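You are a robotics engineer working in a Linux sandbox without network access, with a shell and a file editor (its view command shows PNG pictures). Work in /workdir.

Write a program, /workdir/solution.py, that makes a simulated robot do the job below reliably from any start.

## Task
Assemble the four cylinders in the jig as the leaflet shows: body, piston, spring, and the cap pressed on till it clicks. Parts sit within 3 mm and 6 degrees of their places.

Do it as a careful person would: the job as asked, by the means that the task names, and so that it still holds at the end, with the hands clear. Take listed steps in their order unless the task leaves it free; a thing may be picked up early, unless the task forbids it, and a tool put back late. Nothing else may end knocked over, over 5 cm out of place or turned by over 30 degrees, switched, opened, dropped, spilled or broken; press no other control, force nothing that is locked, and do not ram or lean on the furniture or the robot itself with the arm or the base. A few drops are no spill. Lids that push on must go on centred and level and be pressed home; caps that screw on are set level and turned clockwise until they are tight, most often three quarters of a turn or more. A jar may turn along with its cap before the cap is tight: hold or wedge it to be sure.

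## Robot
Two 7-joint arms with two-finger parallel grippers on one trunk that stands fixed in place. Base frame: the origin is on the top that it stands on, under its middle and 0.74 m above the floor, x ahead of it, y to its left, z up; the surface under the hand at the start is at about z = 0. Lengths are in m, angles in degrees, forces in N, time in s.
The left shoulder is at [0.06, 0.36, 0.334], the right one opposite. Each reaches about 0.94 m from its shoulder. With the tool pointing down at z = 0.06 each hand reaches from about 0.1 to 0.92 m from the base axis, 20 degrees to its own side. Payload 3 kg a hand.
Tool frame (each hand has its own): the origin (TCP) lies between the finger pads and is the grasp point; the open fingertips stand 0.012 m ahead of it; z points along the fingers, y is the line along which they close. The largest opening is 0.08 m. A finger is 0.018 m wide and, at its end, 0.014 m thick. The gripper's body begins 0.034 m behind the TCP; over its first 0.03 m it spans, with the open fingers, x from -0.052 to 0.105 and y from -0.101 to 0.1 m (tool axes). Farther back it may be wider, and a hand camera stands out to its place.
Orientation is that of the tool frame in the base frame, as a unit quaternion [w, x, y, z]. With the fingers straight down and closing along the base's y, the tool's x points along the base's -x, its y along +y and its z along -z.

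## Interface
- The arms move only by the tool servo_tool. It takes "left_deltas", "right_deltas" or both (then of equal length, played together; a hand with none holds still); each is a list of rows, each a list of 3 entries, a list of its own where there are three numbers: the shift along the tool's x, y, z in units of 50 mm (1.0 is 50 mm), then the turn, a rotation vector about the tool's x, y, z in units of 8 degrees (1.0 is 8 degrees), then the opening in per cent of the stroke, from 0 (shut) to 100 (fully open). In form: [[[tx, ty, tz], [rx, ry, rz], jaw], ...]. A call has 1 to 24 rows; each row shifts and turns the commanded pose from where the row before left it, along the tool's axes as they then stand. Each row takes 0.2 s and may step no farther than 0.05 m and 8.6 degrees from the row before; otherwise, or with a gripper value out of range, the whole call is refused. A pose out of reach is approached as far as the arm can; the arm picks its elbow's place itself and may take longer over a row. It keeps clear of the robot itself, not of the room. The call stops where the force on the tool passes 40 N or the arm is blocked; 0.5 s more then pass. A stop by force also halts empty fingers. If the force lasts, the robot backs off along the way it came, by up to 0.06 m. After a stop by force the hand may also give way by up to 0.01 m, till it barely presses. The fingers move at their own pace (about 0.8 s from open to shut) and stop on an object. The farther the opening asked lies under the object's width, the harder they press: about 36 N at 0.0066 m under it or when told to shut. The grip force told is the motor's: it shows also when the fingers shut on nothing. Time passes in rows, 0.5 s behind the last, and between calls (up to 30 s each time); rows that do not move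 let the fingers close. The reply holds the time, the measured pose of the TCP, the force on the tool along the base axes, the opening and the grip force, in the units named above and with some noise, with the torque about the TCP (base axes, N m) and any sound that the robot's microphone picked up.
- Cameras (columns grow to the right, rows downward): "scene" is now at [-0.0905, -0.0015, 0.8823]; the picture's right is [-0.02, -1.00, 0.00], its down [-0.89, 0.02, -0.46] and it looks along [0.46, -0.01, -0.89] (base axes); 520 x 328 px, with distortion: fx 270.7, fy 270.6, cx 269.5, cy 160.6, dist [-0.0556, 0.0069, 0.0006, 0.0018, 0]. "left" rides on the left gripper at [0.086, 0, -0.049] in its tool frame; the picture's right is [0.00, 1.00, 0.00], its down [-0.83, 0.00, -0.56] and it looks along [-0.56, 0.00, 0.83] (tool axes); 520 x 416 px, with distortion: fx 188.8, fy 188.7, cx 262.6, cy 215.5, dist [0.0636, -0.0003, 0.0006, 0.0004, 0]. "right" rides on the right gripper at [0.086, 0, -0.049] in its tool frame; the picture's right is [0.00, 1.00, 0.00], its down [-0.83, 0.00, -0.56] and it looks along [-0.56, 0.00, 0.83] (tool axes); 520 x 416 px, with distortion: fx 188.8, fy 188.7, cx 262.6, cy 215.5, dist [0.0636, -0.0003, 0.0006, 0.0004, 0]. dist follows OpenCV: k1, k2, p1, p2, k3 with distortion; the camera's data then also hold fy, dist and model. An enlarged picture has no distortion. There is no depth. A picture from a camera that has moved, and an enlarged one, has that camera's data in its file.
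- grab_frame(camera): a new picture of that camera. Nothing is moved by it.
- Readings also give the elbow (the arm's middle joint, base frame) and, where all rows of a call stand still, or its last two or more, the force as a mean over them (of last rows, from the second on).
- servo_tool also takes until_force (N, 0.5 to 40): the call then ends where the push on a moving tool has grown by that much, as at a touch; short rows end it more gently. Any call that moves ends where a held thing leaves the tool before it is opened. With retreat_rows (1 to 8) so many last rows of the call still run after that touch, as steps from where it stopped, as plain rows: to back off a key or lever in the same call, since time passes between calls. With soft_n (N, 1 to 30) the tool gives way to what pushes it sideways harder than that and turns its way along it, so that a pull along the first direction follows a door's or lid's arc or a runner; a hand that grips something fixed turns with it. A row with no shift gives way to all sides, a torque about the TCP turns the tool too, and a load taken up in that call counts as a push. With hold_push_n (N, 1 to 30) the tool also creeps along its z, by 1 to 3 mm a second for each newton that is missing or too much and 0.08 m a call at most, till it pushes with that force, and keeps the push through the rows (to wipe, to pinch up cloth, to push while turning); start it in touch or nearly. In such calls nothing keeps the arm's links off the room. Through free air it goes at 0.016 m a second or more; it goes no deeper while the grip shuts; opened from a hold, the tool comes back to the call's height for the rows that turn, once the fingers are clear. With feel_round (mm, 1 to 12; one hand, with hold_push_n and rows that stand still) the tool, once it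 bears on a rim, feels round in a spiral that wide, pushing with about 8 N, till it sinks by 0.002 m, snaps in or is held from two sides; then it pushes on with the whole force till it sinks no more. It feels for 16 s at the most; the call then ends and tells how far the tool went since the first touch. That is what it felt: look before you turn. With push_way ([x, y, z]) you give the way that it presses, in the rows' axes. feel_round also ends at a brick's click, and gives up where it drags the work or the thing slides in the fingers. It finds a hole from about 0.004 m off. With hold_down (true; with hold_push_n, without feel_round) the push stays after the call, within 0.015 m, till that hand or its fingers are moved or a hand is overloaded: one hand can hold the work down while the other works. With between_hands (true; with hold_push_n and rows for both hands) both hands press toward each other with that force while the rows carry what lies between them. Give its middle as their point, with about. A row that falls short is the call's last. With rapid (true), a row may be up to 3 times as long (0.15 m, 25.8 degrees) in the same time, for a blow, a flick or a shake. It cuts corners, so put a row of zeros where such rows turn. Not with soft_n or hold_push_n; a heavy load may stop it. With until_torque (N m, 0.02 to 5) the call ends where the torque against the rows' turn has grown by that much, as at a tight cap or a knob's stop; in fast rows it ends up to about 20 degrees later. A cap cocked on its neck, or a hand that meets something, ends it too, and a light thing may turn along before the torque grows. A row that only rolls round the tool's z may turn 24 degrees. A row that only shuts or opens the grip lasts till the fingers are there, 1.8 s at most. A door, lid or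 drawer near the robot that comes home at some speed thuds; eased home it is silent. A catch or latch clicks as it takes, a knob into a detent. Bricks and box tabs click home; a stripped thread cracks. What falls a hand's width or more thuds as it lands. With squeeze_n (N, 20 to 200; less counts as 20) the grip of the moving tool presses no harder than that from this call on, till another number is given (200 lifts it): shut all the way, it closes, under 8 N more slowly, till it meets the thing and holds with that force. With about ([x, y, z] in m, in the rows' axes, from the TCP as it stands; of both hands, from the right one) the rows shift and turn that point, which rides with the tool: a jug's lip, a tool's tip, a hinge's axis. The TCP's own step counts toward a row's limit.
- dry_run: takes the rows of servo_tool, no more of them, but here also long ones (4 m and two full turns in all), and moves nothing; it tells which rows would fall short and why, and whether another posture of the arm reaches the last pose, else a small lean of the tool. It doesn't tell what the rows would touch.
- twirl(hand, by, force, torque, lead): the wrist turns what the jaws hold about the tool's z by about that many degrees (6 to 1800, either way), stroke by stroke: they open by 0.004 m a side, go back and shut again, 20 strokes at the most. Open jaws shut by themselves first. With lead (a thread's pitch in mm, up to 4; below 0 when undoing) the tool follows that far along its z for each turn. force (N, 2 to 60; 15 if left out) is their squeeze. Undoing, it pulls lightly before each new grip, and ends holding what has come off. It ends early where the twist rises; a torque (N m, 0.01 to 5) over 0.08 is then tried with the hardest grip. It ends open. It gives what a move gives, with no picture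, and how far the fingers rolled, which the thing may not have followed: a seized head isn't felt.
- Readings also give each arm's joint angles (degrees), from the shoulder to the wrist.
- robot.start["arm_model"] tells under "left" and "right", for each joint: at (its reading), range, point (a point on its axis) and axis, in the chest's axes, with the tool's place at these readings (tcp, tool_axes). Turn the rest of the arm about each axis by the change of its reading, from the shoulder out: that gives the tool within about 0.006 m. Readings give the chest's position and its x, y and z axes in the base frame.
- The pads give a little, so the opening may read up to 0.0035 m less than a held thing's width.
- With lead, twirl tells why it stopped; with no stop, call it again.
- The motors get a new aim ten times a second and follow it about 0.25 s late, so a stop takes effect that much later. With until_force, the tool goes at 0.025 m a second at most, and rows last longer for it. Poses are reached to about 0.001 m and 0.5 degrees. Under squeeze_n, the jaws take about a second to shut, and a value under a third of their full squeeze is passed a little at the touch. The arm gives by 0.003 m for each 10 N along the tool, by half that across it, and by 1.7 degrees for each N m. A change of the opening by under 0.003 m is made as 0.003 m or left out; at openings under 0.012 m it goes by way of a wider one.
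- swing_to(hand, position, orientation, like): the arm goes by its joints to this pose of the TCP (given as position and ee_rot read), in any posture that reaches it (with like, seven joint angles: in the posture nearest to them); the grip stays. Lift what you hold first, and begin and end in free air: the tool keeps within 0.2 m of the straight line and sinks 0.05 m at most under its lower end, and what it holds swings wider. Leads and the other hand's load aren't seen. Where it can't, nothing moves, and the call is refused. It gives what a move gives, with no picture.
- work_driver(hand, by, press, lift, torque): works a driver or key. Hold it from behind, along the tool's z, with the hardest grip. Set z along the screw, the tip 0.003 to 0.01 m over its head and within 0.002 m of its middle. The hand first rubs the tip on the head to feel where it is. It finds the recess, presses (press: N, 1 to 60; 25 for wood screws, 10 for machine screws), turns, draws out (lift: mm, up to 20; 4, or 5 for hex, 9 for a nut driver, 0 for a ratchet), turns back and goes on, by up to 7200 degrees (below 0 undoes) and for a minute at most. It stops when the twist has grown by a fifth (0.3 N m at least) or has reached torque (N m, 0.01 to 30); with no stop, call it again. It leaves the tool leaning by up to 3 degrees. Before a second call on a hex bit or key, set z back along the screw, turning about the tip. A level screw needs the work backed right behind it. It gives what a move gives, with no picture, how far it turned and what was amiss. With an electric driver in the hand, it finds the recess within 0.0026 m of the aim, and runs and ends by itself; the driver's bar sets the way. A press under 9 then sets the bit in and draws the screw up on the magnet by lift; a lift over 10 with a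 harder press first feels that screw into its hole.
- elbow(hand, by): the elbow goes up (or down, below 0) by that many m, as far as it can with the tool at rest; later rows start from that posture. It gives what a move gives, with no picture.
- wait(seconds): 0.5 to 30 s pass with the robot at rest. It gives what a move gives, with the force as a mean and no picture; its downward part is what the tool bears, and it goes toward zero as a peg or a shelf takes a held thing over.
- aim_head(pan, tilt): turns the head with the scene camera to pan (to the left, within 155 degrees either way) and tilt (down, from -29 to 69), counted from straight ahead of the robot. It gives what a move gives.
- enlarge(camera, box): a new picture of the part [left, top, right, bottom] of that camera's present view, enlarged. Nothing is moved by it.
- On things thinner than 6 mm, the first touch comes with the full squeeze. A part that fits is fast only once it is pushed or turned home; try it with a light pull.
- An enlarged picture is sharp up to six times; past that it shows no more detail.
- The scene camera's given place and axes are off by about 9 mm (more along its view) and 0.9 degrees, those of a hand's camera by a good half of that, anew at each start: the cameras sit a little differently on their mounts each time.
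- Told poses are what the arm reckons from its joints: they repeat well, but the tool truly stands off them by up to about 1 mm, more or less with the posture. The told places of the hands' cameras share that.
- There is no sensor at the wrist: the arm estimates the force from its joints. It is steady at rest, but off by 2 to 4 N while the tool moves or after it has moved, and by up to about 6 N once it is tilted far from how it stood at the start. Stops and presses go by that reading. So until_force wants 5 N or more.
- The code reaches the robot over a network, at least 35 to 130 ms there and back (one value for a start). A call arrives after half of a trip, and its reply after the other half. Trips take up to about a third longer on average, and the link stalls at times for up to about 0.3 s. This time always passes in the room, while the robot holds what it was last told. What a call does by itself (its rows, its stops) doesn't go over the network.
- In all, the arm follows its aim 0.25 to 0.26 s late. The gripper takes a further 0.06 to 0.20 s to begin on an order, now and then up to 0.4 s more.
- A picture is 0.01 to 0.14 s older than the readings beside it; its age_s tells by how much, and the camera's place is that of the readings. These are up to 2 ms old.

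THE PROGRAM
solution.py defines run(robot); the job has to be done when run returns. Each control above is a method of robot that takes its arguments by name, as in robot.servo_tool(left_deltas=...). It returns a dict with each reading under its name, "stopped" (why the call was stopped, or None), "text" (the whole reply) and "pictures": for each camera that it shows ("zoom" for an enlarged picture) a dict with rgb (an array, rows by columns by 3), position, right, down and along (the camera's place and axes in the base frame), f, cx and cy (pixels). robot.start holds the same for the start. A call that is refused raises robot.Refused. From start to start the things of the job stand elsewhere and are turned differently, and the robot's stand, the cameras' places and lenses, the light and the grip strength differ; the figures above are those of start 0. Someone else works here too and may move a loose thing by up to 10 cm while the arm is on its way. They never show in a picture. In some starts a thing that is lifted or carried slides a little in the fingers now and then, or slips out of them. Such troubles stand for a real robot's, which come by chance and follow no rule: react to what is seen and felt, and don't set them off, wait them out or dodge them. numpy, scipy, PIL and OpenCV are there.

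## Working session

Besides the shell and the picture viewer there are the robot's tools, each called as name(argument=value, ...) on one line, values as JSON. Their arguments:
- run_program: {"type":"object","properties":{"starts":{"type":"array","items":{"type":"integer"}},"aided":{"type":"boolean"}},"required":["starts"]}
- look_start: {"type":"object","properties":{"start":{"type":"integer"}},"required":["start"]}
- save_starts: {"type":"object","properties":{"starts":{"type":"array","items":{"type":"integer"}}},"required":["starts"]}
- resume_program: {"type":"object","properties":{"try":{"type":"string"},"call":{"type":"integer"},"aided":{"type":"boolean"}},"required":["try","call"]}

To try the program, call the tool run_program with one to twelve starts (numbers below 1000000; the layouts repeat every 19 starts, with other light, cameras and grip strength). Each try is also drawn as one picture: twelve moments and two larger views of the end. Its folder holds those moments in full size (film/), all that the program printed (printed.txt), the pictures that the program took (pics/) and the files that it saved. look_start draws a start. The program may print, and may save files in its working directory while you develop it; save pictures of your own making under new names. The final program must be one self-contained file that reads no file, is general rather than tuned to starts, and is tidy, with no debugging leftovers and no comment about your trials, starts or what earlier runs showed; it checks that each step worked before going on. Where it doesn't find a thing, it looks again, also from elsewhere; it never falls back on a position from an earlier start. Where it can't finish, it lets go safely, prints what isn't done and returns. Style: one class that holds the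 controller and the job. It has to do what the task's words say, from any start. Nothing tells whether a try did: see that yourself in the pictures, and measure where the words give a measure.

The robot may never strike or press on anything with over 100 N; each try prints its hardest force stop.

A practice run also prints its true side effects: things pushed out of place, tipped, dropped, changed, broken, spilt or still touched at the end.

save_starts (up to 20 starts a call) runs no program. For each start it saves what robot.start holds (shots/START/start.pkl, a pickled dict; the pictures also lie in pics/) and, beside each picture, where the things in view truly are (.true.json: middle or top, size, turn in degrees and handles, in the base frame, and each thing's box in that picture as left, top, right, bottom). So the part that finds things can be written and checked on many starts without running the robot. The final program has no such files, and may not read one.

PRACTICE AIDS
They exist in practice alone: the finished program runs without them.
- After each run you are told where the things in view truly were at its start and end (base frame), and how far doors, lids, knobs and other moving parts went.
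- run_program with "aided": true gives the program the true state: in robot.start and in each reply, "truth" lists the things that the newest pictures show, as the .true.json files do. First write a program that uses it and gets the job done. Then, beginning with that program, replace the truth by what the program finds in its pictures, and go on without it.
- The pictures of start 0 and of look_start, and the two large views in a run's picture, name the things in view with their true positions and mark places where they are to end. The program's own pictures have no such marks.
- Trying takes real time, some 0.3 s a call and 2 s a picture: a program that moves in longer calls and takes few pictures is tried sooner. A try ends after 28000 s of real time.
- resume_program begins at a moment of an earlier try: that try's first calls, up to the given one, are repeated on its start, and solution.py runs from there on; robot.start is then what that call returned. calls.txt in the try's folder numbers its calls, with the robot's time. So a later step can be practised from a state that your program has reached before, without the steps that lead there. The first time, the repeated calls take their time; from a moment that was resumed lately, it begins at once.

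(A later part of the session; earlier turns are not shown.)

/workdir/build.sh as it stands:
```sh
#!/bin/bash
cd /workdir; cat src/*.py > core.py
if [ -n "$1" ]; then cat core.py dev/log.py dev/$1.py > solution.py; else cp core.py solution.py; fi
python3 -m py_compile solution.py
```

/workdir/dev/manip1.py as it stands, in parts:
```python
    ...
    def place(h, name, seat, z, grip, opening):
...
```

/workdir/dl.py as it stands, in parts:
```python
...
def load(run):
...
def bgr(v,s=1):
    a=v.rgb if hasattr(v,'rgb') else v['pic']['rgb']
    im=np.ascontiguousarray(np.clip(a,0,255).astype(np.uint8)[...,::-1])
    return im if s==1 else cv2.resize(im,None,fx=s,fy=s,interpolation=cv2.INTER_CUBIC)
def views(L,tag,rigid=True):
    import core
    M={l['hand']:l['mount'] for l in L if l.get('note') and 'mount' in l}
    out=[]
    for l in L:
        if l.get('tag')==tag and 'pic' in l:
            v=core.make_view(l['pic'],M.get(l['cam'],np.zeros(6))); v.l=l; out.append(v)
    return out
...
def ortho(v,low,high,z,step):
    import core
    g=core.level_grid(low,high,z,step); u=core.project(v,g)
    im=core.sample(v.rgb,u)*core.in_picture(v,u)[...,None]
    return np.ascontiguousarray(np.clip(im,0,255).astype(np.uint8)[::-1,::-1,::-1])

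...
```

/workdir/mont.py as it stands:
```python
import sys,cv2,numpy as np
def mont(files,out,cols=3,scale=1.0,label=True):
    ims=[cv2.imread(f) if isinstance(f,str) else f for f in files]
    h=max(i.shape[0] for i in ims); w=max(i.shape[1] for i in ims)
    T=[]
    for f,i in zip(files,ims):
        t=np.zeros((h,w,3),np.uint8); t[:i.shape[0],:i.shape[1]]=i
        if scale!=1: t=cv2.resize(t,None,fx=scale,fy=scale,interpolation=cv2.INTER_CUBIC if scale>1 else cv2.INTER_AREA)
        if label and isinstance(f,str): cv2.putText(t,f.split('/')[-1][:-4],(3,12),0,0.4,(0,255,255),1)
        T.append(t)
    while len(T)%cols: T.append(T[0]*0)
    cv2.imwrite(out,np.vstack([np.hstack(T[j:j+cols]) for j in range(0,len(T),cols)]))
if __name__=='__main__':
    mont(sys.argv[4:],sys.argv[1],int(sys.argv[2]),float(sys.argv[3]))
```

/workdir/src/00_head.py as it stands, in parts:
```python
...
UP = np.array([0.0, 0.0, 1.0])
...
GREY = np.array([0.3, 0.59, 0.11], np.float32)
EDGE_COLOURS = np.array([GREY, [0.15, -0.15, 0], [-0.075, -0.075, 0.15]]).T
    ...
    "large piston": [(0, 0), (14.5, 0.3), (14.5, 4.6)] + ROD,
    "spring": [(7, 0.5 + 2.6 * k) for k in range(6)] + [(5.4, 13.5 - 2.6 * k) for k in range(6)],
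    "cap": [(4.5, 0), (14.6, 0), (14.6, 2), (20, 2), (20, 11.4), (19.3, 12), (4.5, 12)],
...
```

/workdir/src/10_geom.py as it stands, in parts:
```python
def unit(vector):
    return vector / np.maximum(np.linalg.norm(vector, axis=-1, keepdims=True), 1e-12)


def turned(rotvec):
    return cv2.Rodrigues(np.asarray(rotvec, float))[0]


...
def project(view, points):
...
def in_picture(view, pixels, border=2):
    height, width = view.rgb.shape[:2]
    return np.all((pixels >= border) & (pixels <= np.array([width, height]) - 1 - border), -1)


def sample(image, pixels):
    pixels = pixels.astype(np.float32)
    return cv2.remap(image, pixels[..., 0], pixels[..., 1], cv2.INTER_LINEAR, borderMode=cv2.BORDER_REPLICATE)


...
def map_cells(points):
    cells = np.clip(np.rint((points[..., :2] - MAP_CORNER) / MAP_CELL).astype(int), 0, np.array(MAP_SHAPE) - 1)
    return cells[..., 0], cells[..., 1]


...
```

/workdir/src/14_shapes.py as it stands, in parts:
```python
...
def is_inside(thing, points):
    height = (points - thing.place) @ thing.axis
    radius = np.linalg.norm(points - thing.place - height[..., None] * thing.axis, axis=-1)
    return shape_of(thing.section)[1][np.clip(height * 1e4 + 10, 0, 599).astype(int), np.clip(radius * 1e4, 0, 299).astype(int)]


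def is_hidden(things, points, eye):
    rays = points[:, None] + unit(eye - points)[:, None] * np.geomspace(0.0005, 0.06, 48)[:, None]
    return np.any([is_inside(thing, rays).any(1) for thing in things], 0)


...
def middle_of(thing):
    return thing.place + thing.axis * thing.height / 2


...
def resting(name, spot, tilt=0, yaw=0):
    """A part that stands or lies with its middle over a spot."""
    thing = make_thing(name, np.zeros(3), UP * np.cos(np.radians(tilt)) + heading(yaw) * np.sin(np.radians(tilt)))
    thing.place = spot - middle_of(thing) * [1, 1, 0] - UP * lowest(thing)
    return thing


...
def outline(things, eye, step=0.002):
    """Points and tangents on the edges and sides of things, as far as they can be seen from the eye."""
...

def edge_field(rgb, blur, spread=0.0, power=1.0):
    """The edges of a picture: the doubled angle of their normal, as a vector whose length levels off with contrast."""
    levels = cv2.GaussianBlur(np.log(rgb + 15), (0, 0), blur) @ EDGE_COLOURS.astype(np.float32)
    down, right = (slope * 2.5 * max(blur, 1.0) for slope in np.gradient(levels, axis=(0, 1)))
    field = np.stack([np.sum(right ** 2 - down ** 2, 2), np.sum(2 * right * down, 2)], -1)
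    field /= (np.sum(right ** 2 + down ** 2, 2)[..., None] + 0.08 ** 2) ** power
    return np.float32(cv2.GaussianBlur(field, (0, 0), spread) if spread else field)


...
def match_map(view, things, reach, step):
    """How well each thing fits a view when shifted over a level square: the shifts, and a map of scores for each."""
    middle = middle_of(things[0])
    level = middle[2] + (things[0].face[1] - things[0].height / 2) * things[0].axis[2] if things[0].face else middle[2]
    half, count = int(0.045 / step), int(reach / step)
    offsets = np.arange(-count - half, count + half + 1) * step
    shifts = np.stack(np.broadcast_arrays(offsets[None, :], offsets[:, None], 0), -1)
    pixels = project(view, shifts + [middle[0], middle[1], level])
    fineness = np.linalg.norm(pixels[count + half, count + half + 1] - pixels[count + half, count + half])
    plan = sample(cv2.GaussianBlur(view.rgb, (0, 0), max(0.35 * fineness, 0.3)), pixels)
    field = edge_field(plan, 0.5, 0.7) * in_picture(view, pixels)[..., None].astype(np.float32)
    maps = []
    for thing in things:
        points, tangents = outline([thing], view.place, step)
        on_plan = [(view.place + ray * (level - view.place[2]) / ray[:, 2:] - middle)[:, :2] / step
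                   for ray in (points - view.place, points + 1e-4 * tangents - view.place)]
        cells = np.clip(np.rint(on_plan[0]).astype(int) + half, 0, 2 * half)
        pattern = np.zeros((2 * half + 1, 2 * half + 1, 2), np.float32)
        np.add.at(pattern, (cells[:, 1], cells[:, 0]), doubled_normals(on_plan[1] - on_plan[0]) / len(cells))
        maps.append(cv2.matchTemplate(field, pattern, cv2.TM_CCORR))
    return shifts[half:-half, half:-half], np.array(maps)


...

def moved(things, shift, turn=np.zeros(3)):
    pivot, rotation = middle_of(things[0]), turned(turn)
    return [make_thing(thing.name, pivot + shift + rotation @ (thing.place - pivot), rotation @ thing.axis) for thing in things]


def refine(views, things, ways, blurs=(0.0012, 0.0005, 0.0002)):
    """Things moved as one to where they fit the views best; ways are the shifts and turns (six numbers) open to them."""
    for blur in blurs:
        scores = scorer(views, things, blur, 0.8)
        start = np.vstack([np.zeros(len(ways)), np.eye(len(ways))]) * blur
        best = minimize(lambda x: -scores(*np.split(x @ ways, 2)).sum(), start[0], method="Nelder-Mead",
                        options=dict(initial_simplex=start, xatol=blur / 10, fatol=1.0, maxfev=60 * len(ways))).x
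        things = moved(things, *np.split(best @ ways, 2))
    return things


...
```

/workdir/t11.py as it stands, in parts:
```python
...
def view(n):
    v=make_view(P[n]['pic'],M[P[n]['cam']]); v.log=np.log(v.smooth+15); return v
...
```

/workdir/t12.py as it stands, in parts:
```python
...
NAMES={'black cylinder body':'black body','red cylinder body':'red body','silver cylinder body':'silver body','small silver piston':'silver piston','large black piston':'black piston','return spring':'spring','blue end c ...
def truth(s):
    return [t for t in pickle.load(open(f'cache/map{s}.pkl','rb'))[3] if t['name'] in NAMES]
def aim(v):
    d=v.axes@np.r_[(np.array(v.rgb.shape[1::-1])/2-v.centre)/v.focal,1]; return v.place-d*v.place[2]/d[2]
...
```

```bash
cd /workdir; python3 - <<'E'
s=open('src/14_shapes.py').read()
s=s.replace('''    field = edge_field(plan, 0.5, 0.7) * in_picture(view, pixels)[..., None].astype(np.float32)
''','''    field = edge_field(plan, 0.5, 0.7) * in_picture(view, pixels)[..., None].astype(np.float32)
    field -= cv2.GaussianBlur(field, (0, 0), 0.004 / step)
''')
open('src/14_shapes.py','w').write(s)
E
./build.sh; cat > t13.py <<'E'
from t12 import *
from multiprocessing import Pool
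cv2.setNumThreads(1)
def one(s):
    L=load(f'cache/s{s}'); V=views(L,'tile'); T=truth(s); H,_,J,_=pickle.load(open(f'cache/map{s}.pkl','rb')); t0=time.time()
    low=ndimage.minimum_filter(H,9)<0.05; res=[]
    for name,z,tilt in [('black body',.003,0),('black body',.028,0),('silver piston',.003,0),('black piston',.003,0),('cap',.003,0),('spring',.003,0),('spring',.002,90)]:
        pk=[]
        for v in V:
            c=aim(v)+UP*z
            things=[resting(name,c,tilt,y) for y in (range(0,180,15) if tilt else [0])]
            sh,m=match_map(v,things,0.13,0.001); k=m.argmax(0); m=m.max(0)*low[map_cells(c+sh)]
            for i in np.argwhere((m==ndimage.maximum_filter(m,15))&(m>0.08)): pk.append((m[tuple(i)],c+sh[tuple(i)],15*k[tuple(i)]))
        pk.sort(key=lambda p:-p[0]); keep=[]
        for p in pk:
            if all(np.linalg.norm(p[1]-q[1])>0.012 for q in keep): keep.append(p)
        for sc,p,y in keep[:12]:
            t=min(T,key=lambda t:np.linalg.norm(np.array(t['centre'][:2])-p[:2])); d=np.linalg.norm(np.array(t['centre'][:2])-p[:2])
            res.append((s,name,z,tilt,sc,p,y,(''.join(w[0] for w in NAMES[t['name']].split()).upper()+('L' if t['tilt'] else '') if d<0.008 else '-')))
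    return res
if __name__=='__main__':
    R=sum(Pool(2).map(one,range(19)),[]); pickle.dump(R,open('cache/cands.pkl','wb'))
    for key in sorted({r[1:4] for r in R}):
        print(key)
        for s in range(0,19,1 if key[0]=='spring' else 4): print('  ',s,' '.join(f'{r[4]*100:.0f}{r[7]}' for r in R if r[0]==s and r[1:4]==key))
E
time python3 t13.py
```

```text
('black body', 0.003, 0)
   0 22SB 21RB 20BB 19- 18- 18BP 16BP 16- 15- 14SP 14- 14-
   4 24RB 23BB 22SB 19BP 18BP 18- 18BB 15SP 15SP 15- 14- 13SP
   8 24SB 23BB 19RB 17BB 16BP 16- 16- 16SP 15- 14SP 14BP 14-
   12 28SB 27BB 24RB 22- 19BP 19BP 19- 17- 17- 17- 16SP 16SP
   16 22SB 22BB 21RB 19BB 19BP 18- 17- 16SP 16SP 14- 11- 11-
('black body', 0.028, 0)
   0 21BB 21BB 18- 17- 17SB 17- 17- 16- 16- 16- 16BP 16RB
   4 24BB 20BP 19- 19RB 19- 19BB 19- 19- 17- 16- 16SB 16-
   8 23BB 20- 20RB 19SB 18- 18- 16- 16- 16- 16BP 15- 15-
   12 26BB 23- 20BB 19- 19- 19- 19- 19- 19BP 19BP 19- 18-
   16 23BB 20BB 19- 18- 18RB 18- 17- 17RB 17- 17BP 17- 17-
('black piston', 0.003, 0)
   0 52- 50- 50BP 49BP 49- 46SP 45- 39- 39C 39- 39S 38-
   4 54- 53- 48- 48BP 46BP 46S 46- 43C 42S 42S 40C 40-
   8 51BP 49- 47- 46- 43- 42- 41- 40- 40- 40- 39- 39S
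   12 50BP 49BP 49- 48- 46- 45- 42S 42- 41- 40S 40S 40C
   16 51- 49- 48S 48- 48- 45BP 44BP 44C 44SP 43C 42C 42SP
('cap', 0.003, 0)
   0 45C 44C 43C 42C 27- 27- 26- 26- 26- 24SB 22BB 20-
   4 47C 44C 44C 44C 31- 28- 27- 25- 24SB 23BB 21- 20-
   8 45C 45C 43C 42C 30- 29- 29- 28- 26SB 26- 23BB 23-
   12 43C 41C 39C 38C 29SB 29- 25- 25- 23BB 23- 21BB 21-
   16 49C 48C 47C 46C 27- 26- 26- 25- 25- 24SB 20- 20-
('silver piston', 0.003, 0)
   0 56SP 48SP 46S 44C 42S 41C 41C 41- 41S 40- 40- 40C
   4 52S 51S 49S 49SP 48C 46C 45C 44- 42C 41- 41- 40-
   8 47- 44SP 44SP 43S 42S 41- 41C 40- 40- 40BP 39- 39C
   12 49S 49S 48S 47S 45C 44C 44C 43C 42- 41- 41- 39-
   16 54SP 49SP 49C 47S 47C 47S 47C 46C 45S 44S 43- 43-
('spring', 0.002, 90)
   0 32- 31- 27- 27- 27- 26- 26- 26- 26- 26- 25- 25-
   1 29- 29- 27- 26- 26- 25- 25- 24- 24- 24- 24- 23-
   2 31- 31- 27- 27- 26- 26- 25BB 25- 25- 24- 24- 24-
   3 31- 31- 27- 26- 26- 26- 26- 25- 25- 25- 25- 24-
   4 31- 29- 28- 28- 26- 26- 25- 25- 25- 25- 25- 24-
   5 31- 30- 28- 28- 27- 27- 26- 25- 24- 24- 24- 24-
   6 31- 29- 28- 28- 27- 27- 27- 26- 26- 25- 25- 25BB
   7 29- 29- 27- 27- 27- 27- 26- 25- 25- 25- 25- 25-
   8 31- 30- 29- 28- 27- 26- 26- 26- 25- 24- 24- 24-
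   9 32- 29- 28- 28- 27- 26- 25- 25- 24- 24- 24- 23-
   10 33- 31- 30- 27- 26- 26S 25- 25- 25- 25- 25- 24-
   11 33S 30- 29- 26- 26- 25- 24- 24- 24- 24- 24- 23-
   12 27- 27- 26- 26- 25- 25- 25- 25- 25- 25- 24- 24-
   13 31- 31- 29- 28- 26- 25- 25- 25- 24- 24- 24- 23-
   14 28- 28- 28- 27- 27- 26- 25- 24- 24- 24- 24- 24-
   15 30- 30- 28- 28- 28- 26- 26- 26- 26- 26- 26S 25-
   16 31- 31- 30- 27- 26- 25- 24- 24- 24- 24- 24- 24-
   17 30- 30- 29- 28- 27- 27- 27- 25- 25- 25- 25- 24-
   18 31- 31- 29- 27- 27- 27- 26- 26- 25- 25- 24- 24-
('spring', 0.003, 0)
   0 62S 60- 60- 58- 57S 55- 54- 53S 43- 42- 42- 40-
   1 58- 58- 56S 55- 54S 50- 46- 44- 44- 42- 41- 40C
   2 62- 60- 58- 58S 57- 56S 56- 51S 42- 42C 42C 41-
   3 62- 60- 59- 58- 57S 56S 54S 54- 53S 41- 41- 40-
   4 64S 62- 60S 60- 55- 55S 55- 54- 53S 44- 41- 41-
   5 61- 57S 57- 55- 55S 54- 52- 44- 42- 39- 39C 39C
   6 62- 60- 59S 57- 54- 52S 51S 47S 46- 43C 42- 42-
   7 61S 60- 60- 57S 57- 56- 54- 48S 45S 44- 42C 42-
   8 60- 60- 59S 59- 57- 55S 52- 42C 41- 41- 41- 41-
   9 60- 58- 56- 54S 54- 52S 51- 49S 47S 43- 42- 42-
   10 63S 61- 61- 60- 58S 57S 55- 52- 43- 43- 42- 42C
   11 60S 58- 57S 56- 53- 52- 52S 52S 48- 43- 40- 40-
   12 58- 57- 54S 54- 54- 52- 52S 52S 48S 46- 39- 38C
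   13 61- 60- 59- 59S 58- 57S 55S 53- 42- 42- 40- 40-
   14 62S 60- 59- 58S 57- 56S 54- 54- 52S 42- 40- 40C
   15 65S 61- 60- 58- 57S 55- 53S 50- 44- 41- 41- 41-
   16 62- 61- 59S 59- 58- 55S 54S 51- 45- 43S 43- 42C
   17 62- 61- 58- 54- 53S 53- 52S 48S 46S 44- 41- 41-
   18 62- 60- 60S 58S 58- 57S 57- 53- 42- 41- 41- 40-
real	2m32.458s
user	4m29.013s
sys	0m13.993s
```

```bash
cd /workdir; cat > t14.py <<'E'
from t12 import *
from mont import mont
R=pickle.load(open('cache/cands.pkl','rb')); ims=[]
for s in (0,13):
    V=views(load(f'cache/s{s}'),'tile')
    for key in [('black body',.003,0),('silver piston',.003,0),('black piston',.003,0),('spring',.003,0),('spring',.002,90)]:
        for r in [r for r in R if r[0]==s and r[1:4]==key]:
            c=r[5]+UP*0.008
            v=min(V,key=lambda v:np.linalg.norm(aim(v)[:2]-c[:2]))
            im=ortho(v,c[:2]-0.03,c[:2]+0.03,c[2],0.0005)[:120,:120].copy(); cv2.putText(im,f"{r[4]:.2f}{r[7]}",(2,12),0,0.42,(0,255,255),1); ims.append(im)
mont(ims,'v/a.png',12,1.0)
E
python3 t14.py
```

```text
(no output)
```

View /workdir/v/a.png

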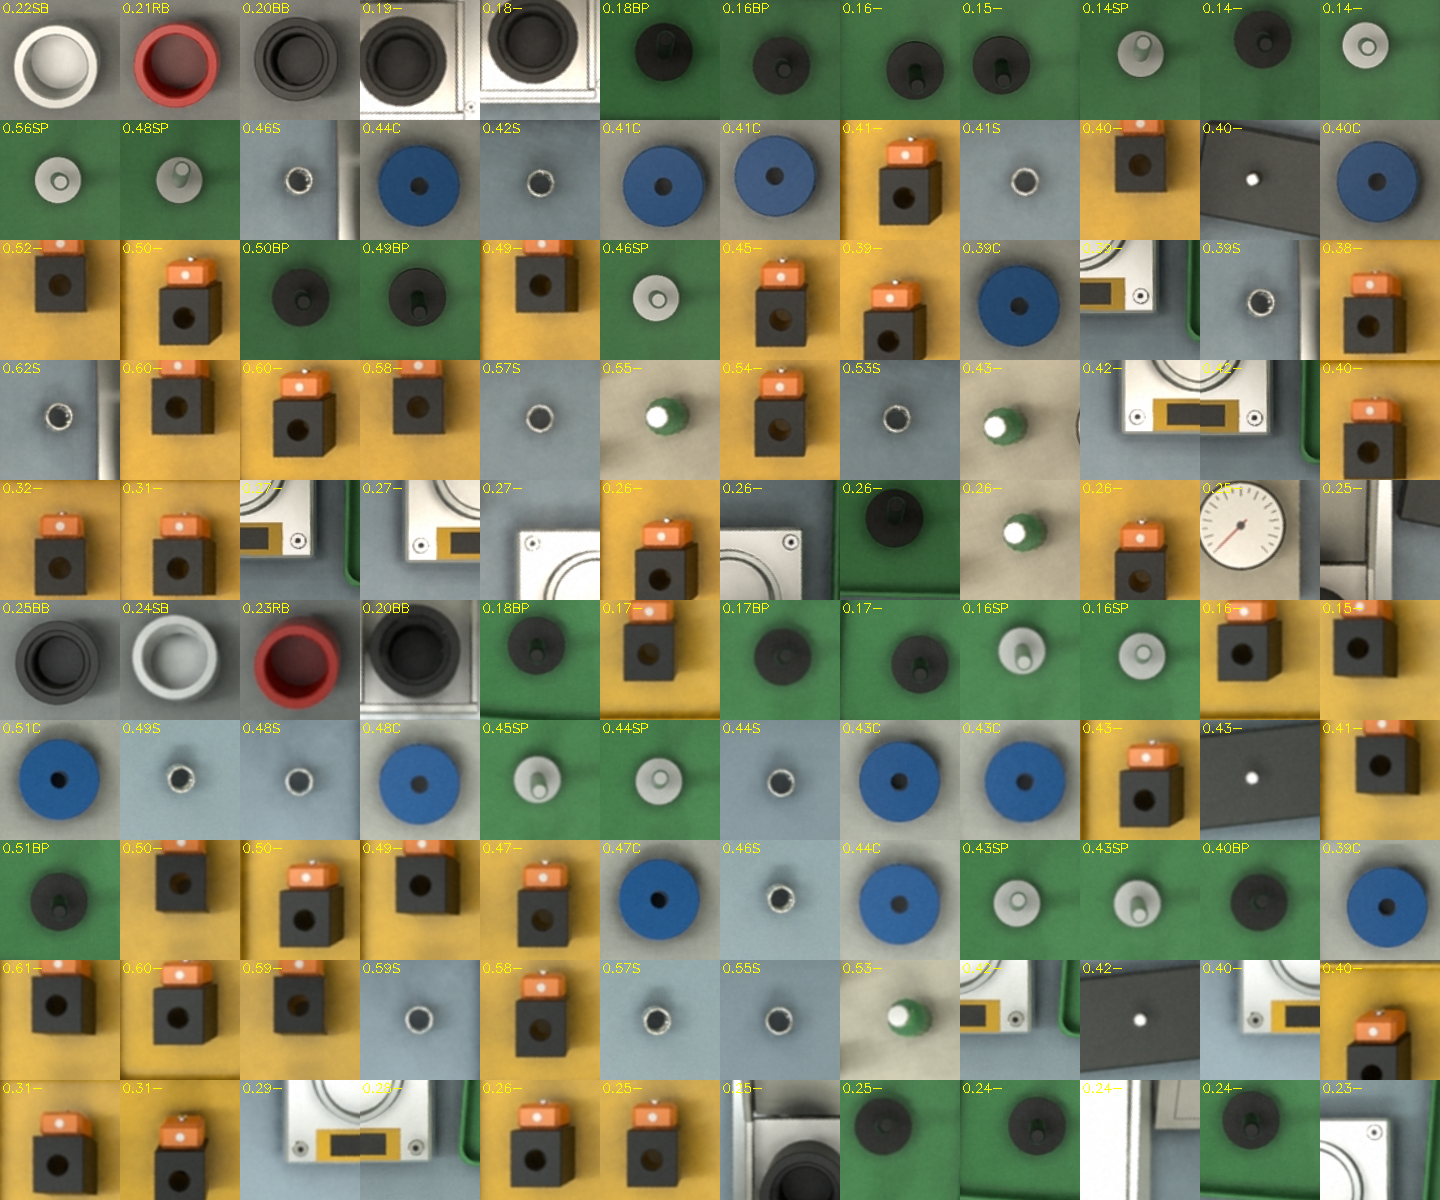

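```bash
cd /workdir; python3 - <<'E'
s=open('src/14_shapes.py').read()
a=s.index('def edge_field'); b=s.index('def moved')
s=s[:a]+'''def slopes(image, blur):
    down, right = np.gradient(cv2.GaussianBlur(image, (0, 0), blur), axis=(0, 1))
    return down, right


def edge_field(rgb, blur):
    """A picture's sharp steps: the doubled angle of their normal, as a vector that nears length 1 with contrast."""
    levels = np.log(rgb + 15) @ EDGE_COLOURS.astype(np.float32)
    down, right = slopes(levels, blur)
    steep, broad = (np.sqrt(np.sum(np.square(pair), (0, 3))) for pair in ((down, right), slopes(levels, 3 * blur + 1)))
    contrast = np.maximum(steep - broad, 0)[..., None] * (3.5 * blur + 1)
    return unit(np.stack([np.sum(right ** 2 - down ** 2, 2), np.sum(2 * right * down, 2)], -1)) * contrast / (contrast + 0.08)


def wire_field(rgb, blur):
    """A picture's thin bright lines, in the same form."""
    down, right = slopes(np.log(rgb @ GREY + 15), blur)
    (yy, xy), xx = np.gradient(down), np.gradient(right, axis=1)
    across, width = np.stack([yy - xx, -2 * xy], -1), np.hypot(blur, 0.8)
    crest = np.minimum(np.linalg.norm(across, axis=-1), -xx - yy)
    contrast = np.maximum(crest * width ** 2 - np.hypot(down, right) * width, 0)[..., None]
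    return unit(across) * contrast / (contrast + 0.025)


def field_of(view, thing, spread):
    """The kind of lines that a thing shows in a view, widened by so many m at its distance."""
    scale = view.focal[0] / max((middle_of(thing) - view.place) @ view.axes[:, 2], 0.03)
    lines, blur, spread = (wire_field, 0.0004, max(spread, 0.0008)) if thing.name == "spring" else (edge_field, 0.0001, spread)
    key = (lines, round(max(blur * scale, 0.6), 1), round(max(spread * scale, 0.3), 1))
    if key[:2] not in view.fields:
        view.fields[key[:2]] = np.float32(lines(view.rgb, key[1]))
    if key not in view.fields:
        field = cv2.GaussianBlur(view.fields[key[:2]], (0, 0), key[2]) * np.hypot(1, key[2] / np.hypot(key[1], 0.5))
        view.fields[key] = np.float32(field / np.maximum(np.linalg.norm(field, axis=2, keepdims=True), 1))
    return view.fields[key]


def pattern_of(view, things):
    """The points of things' outline that a view shows, and weights that rate a field there from 0 to 1."""
    points, tangents = outline(things, view.place)
    pixels = project(view, points)
    used = in_picture(view, pixels) & ~is_hidden(view.screens, points, view.place)
    along, across = unit(project(view, points + 1e-4 * tangents) - pixels)[used].T
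    return points[used], np.stack([across ** 2 - along ** 2, -2 * along * across], -1) / max(used.sum(), len(used) / 2, 1)


def match_map(view, things, reach, step):
    """How well each thing fits a view when shifted over a level square: the shifts, and a map of scores for each."""
    first = things[0]
    middle = first.place + first.axis * first.face[1] if first.axis[2] > 0.7 else middle_of(first)
    half, count = int(0.045 / step), int(reach / step)
    offsets = np.arange(-count - half, count + half + 1) * step
    shifts = np.stack(np.broadcast_arrays(offsets[None, :], offsets[:, None], 0), -1)
    pixels = project(view, middle + shifts)
    field = sample(field_of(view, first, 0.6 * step), pixels) * in_picture(view, pixels)[..., None]
    maps = []
    for thing in things:
        points, weights = pattern_of(view, [thing])
        rays = points - view.place
        on_level = view.place + rays * (middle[2] - view.place[2]) / np.minimum(rays[:, 2:], -1e-3)
        cells = np.clip(np.rint((on_level - middle)[:, :2] / step).astype(int) + half, 0, 2 * half)
        pattern = np.zeros((2 * half + 1, 2 * half + 1, 2), np.float32)
        np.add.at(pattern, (cells[:, 1], cells[:, 0]), weights)
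        maps.append(cv2.matchTemplate(field, pattern, cv2.TM_CCORR))
    return shifts[half:-half, half:-half], np.array(maps)


def scorer(views, things, spread):
    """A function of a shift and a turn of things that tells how well their outline then fits each view."""
    pivot = middle_of(things[0])
    patterns = [(view, field_of(view, things[0], spread), *pattern_of(view, things)) for view in views]

    def scores(shift=np.zeros(3), turn=np.zeros(3)):
        rotation = turned(turn).T
        return np.array([np.sum(sample(field, project(view, (points - pivot) @ rotation + pivot + shift)[None]) * weights)
                         if len(points) else 0.0 for view, field, points, weights in patterns])
    return scores


'''+s[b:]
s=s.replace("scorer(views, things, blur, 0.8)","scorer(views, things, blur)").replace("blurs=(0.0012, 0.0005, 0.0002)","blurs=(0.001, 0.0004, 0.00015)")
s=s.replace('''    return np.any([is_inside(thing, rays).any(1) for thing in things], 0)''','''    return np.any([np.zeros(len(points), bool)] + [is_inside(thing, rays).any(1) for thing in things], 0)''')
open('src/14_shapes.py','w').write(s)
s=open('src/00_head.py').read()
s=s.replace('[(7, 0.5 + 2.6 * k) for k in range(6)] + [(5.4, 13.5 - 2.6 * k) for k in range(6)]','[(6.7, 0.75 + 2.5 * k) for k in range(6)] + [(5.7, 13.25 - 2.5 * k) for k in range(6)]')
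open('src/00_head.py','w').write(s)
s=open('t13.py').read().replace("range(0,19,1 if key[0]=='spring' else 4)","range(0,19,1 if key[0]=='spring' else 4)").replace("keep[:12]","keep[:10]")
open('t13.py','w').write(s)
E
./build.sh; time python3 t13.py
```

```text
('black body', 0.003, 0)
   0 85BB 67BB 66SB 62RB 32- 31- 31- 31- 31- 30-
   4 81BB 68BB 64RB 60SB 40- 39- 39- 33C 32SP 32-
   8 77BB 69SB 69BB 64RB 33- 33- 32SP 31- 31- 31-
   12 73SB 69BB 59RB 58- 55- 40- 39- 38- 37- 33SP
   16 83BB 61SB 60BB 58RB 32- 31- 31- 30- 30- 30-
('black body', 0.028, 0)
   0 76BB 69BB 53RB 52- 51SB 51- 51- 49- 48- 44-
   4 77BB 64BB 62- 51- 50- 50- 49RB 47- 47- 46SB
   8 82BB 67BB 59- 56RB 53SB 43- 43- 42- 40- 40-
   12 67BB 58- 58SB 55- 50- 49- 49- 48- 45- 45-
   16 74BB 68BB 62- 52- 50RB 50RB 50- 49SB 46- 45-
('black piston', 0.003, 0)
   0 64SP 62BP 56BP 55- 54SP 53- 51- 51- 49- 49S
   4 67BP 61BP 60- 58- 55S 54SP 54S 53- 52S 51-
   8 63BP 54- 53- 51- 50- 49S 49- 48- 48BP 48-
   12 69BP 67BP 57- 55S 53SP 52S 51S 50- 49- 47C
   16 74SP 71BP 57- 54BB 53- 53S 53- 52C 52- 52BP
('cap', 0.003, 0)
   0 78C 75C 73C 69C 63- 62- 62- 60- 58SB 52BB
   4 76C 76C 73C 72C 65- 65- 61- 57- 53SB 51-
   8 74C 74C 74C 71C 63- 60- 57BB 56- 55SB 53-
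   12 72C 67C 67C 66C 59SB 55- 53- 52BB 52- 51-
   16 76C 75C 72C 71C 65- 59- 58- 55- 52- 51BB
('silver piston', 0.003, 0)
   0 82SP 69SP 58S 54S 54S 52BP 51- 50- 49- 48-
   4 68SP 61S 61S 58S 55- 54C 52C 52SP 52BP 52-
   8 59SP 55S 54- 54S 51- 51SP 50- 48- 46C 46-
   12 62S 61S 60S 53SP 52SP 51C 49- 47C 47S 46-
   16 90SP 65SP 60S 57S 57- 57S 56C 52BP 52- 52C
('spring', 0.002, 90)
   0 46- 44- 42- 42- 41- 39- 37- 37- 34- 34-
   1 40- 40- 39- 36- 36- 36- 36- 35- 35- 35-
   2 42- 41- 37- 37- 36- 36- 35- 34- 33- 33-
   3 44- 44- 42- 42- 39- 38- 36- 36- 35- 34-
   4 45- 41- 40- 38- 37- 37- 37- 36- 34- 33-
   5 51- 43- 42- 42- 41- 39- 37- 36- 36- 36-
   6 39- 38- 37- 37- 36- 36- 35- 35- 33- 32-
   7 47- 47- 46- 46- 42- 42- 42- 42- 41- 41-
   8 43- 42- 41- 40- 39- 38- 37- 37- 36- 35-
   9 40- 40- 40- 40- 40- 39- 39- 38- 36- 35-
   10 49- 45- 44- 40- 40- 38- 38- 37- 37- 37-
   11 38- 37- 37- 36- 36- 36- 36- 36- 35- 35-
   12 42- 38- 37- 36- 36- 35- 35- 35- 35- 35-
   13 38- 36- 35- 34- 32- 31- 29- 29- 28- 27-
   14 41- 40- 38- 37- 36- 35- 35- 34- 34- 33-
   15 48- 45- 44- 41- 41- 40- 40- 39- 38- 38-
   16 42- 38- 35- 34- 34- 34- 34- 33- 33- 33-
   17 39- 38- 38- 38- 37- 37- 37- 35- 35- 34-
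   18 44- 34- 34- 34- 33- 32- 32- 31- 31- 31-
('spring', 0.003, 0)
   0 40- 38- 37S 36S 35C 34C 34- 34C 32- 31S
   1 48- 45- 42- 37S 37S 36- 33C 31C 30C 28C
   2 40S 38S 37S 33- 27- 27- 26C 26C 24- 23C
   3 45- 44- 39S 38- 38S 35- 34S 32S 31C 31C
   4 39S 35S 35- 34- 34S 33S 30C 29C 27- 27-
   5 41C 39- 35C 35- 34S 34- 33C 33S 32- 31-
   6 44- 43- 41S 39- 39S 37- 35S 35S 34C 31C
   7 41- 41- 38S 36S 33S 33- 31S 31- 31C 30-
   8 40- 38S 36S 35C 35C 34- 34C 31- 30C 29-
   9 44- 44- 40S 39- 38- 34S 29S 29- 28S 28C
   10 45- 41- 41S 40S 39S 35- 34- 32- 29C 26C
   11 42- 41C 41C 39- 38C 38C 36S 36S 35S 32S
   12 42- 40C 39- 38S 37S 36- 36S 34S 32C 31C
   13 38S 38S 38S 35- 35- 30- 30C 29C 28C 28-
   14 40- 39S 39- 38S 36- 36S 34S 32- 29- 27-
   15 41- 39- 38S 38S 36- 36- 33C 32S 29C 28C
   16 41- 41- 37S 36C 36S 35S 34C 33- 32- 31C
   17 44- 44- 40C 39C 38C 38- 37- 37S 36C 36S
   18 40- 40S 38S 37S 35- 34- 29- 25- 24- 24C
real	2m31.026s
user	4m40.124s
sys	0m3.483s
```

```bash
cd /workdir; cat > t15.py <<'E'
from t12 import *
from mont import mont
R=pickle.load(open('cache/cands.pkl','rb')); ims=[]
def show(v,c,txt):
    u=np.rint(project(v,c)).astype(int); th=resting('spring',c)
    def crop(a): return cv2.resize(cv2.getRectSubPix(a,(60,60),tuple(map(float,u))),None,fx=3,fy=3,interpolation=cv2.INTER_NEAREST)
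    f=wire_field(v.rgb,0.6); 
    hsv=np.dstack([(np.degrees(np.arctan2(f[...,1],f[...,0]))%360)/2,np.full(f.shape[:2],255),np.linalg.norm(f,axis=2)*255]).astype(np.uint8)
    im=np.vstack([crop(bgr(v)),crop(cv2.cvtColor(hsv,cv2.COLOR_HSV2BGR))]); cv2.putText(im,txt,(2,12),0,0.42,(0,255,255),1); ims.append(im)
for s in (0,1,10):
    V=views(load(f'cache/s{s}'),'tile')
    near=lambda c: min(V,key=lambda v:np.linalg.norm(aim(v)[:2]-c[:2]))
    for t in truth(s):
        if 'spring' in t['name']:
            c=np.array(t['centre']); v=near(c)
            m=match_map(v,[resting('spring',c-UP*.007,t['tilt'],y) for y in range(0,180,15)],0.003,0.001)[1]
            show(v,c,f'{m.max():.2f} {v.focal[0]/0.35/1000:.2f}px/mm')
    for key in [('spring',.003,0),('spring',.002,90)]:
        for r in [r for r in R if r[0]==s and r[1:4]==key and r[7]!='S'][:3]:
            c=r[5]+UP*0.008; show(near(c),c,f'{r[4]:.2f} {key[2]}')
mont(ims,'v/a.png',10,1.0)
E
python3 t15.py
```

```text
(no output)
```

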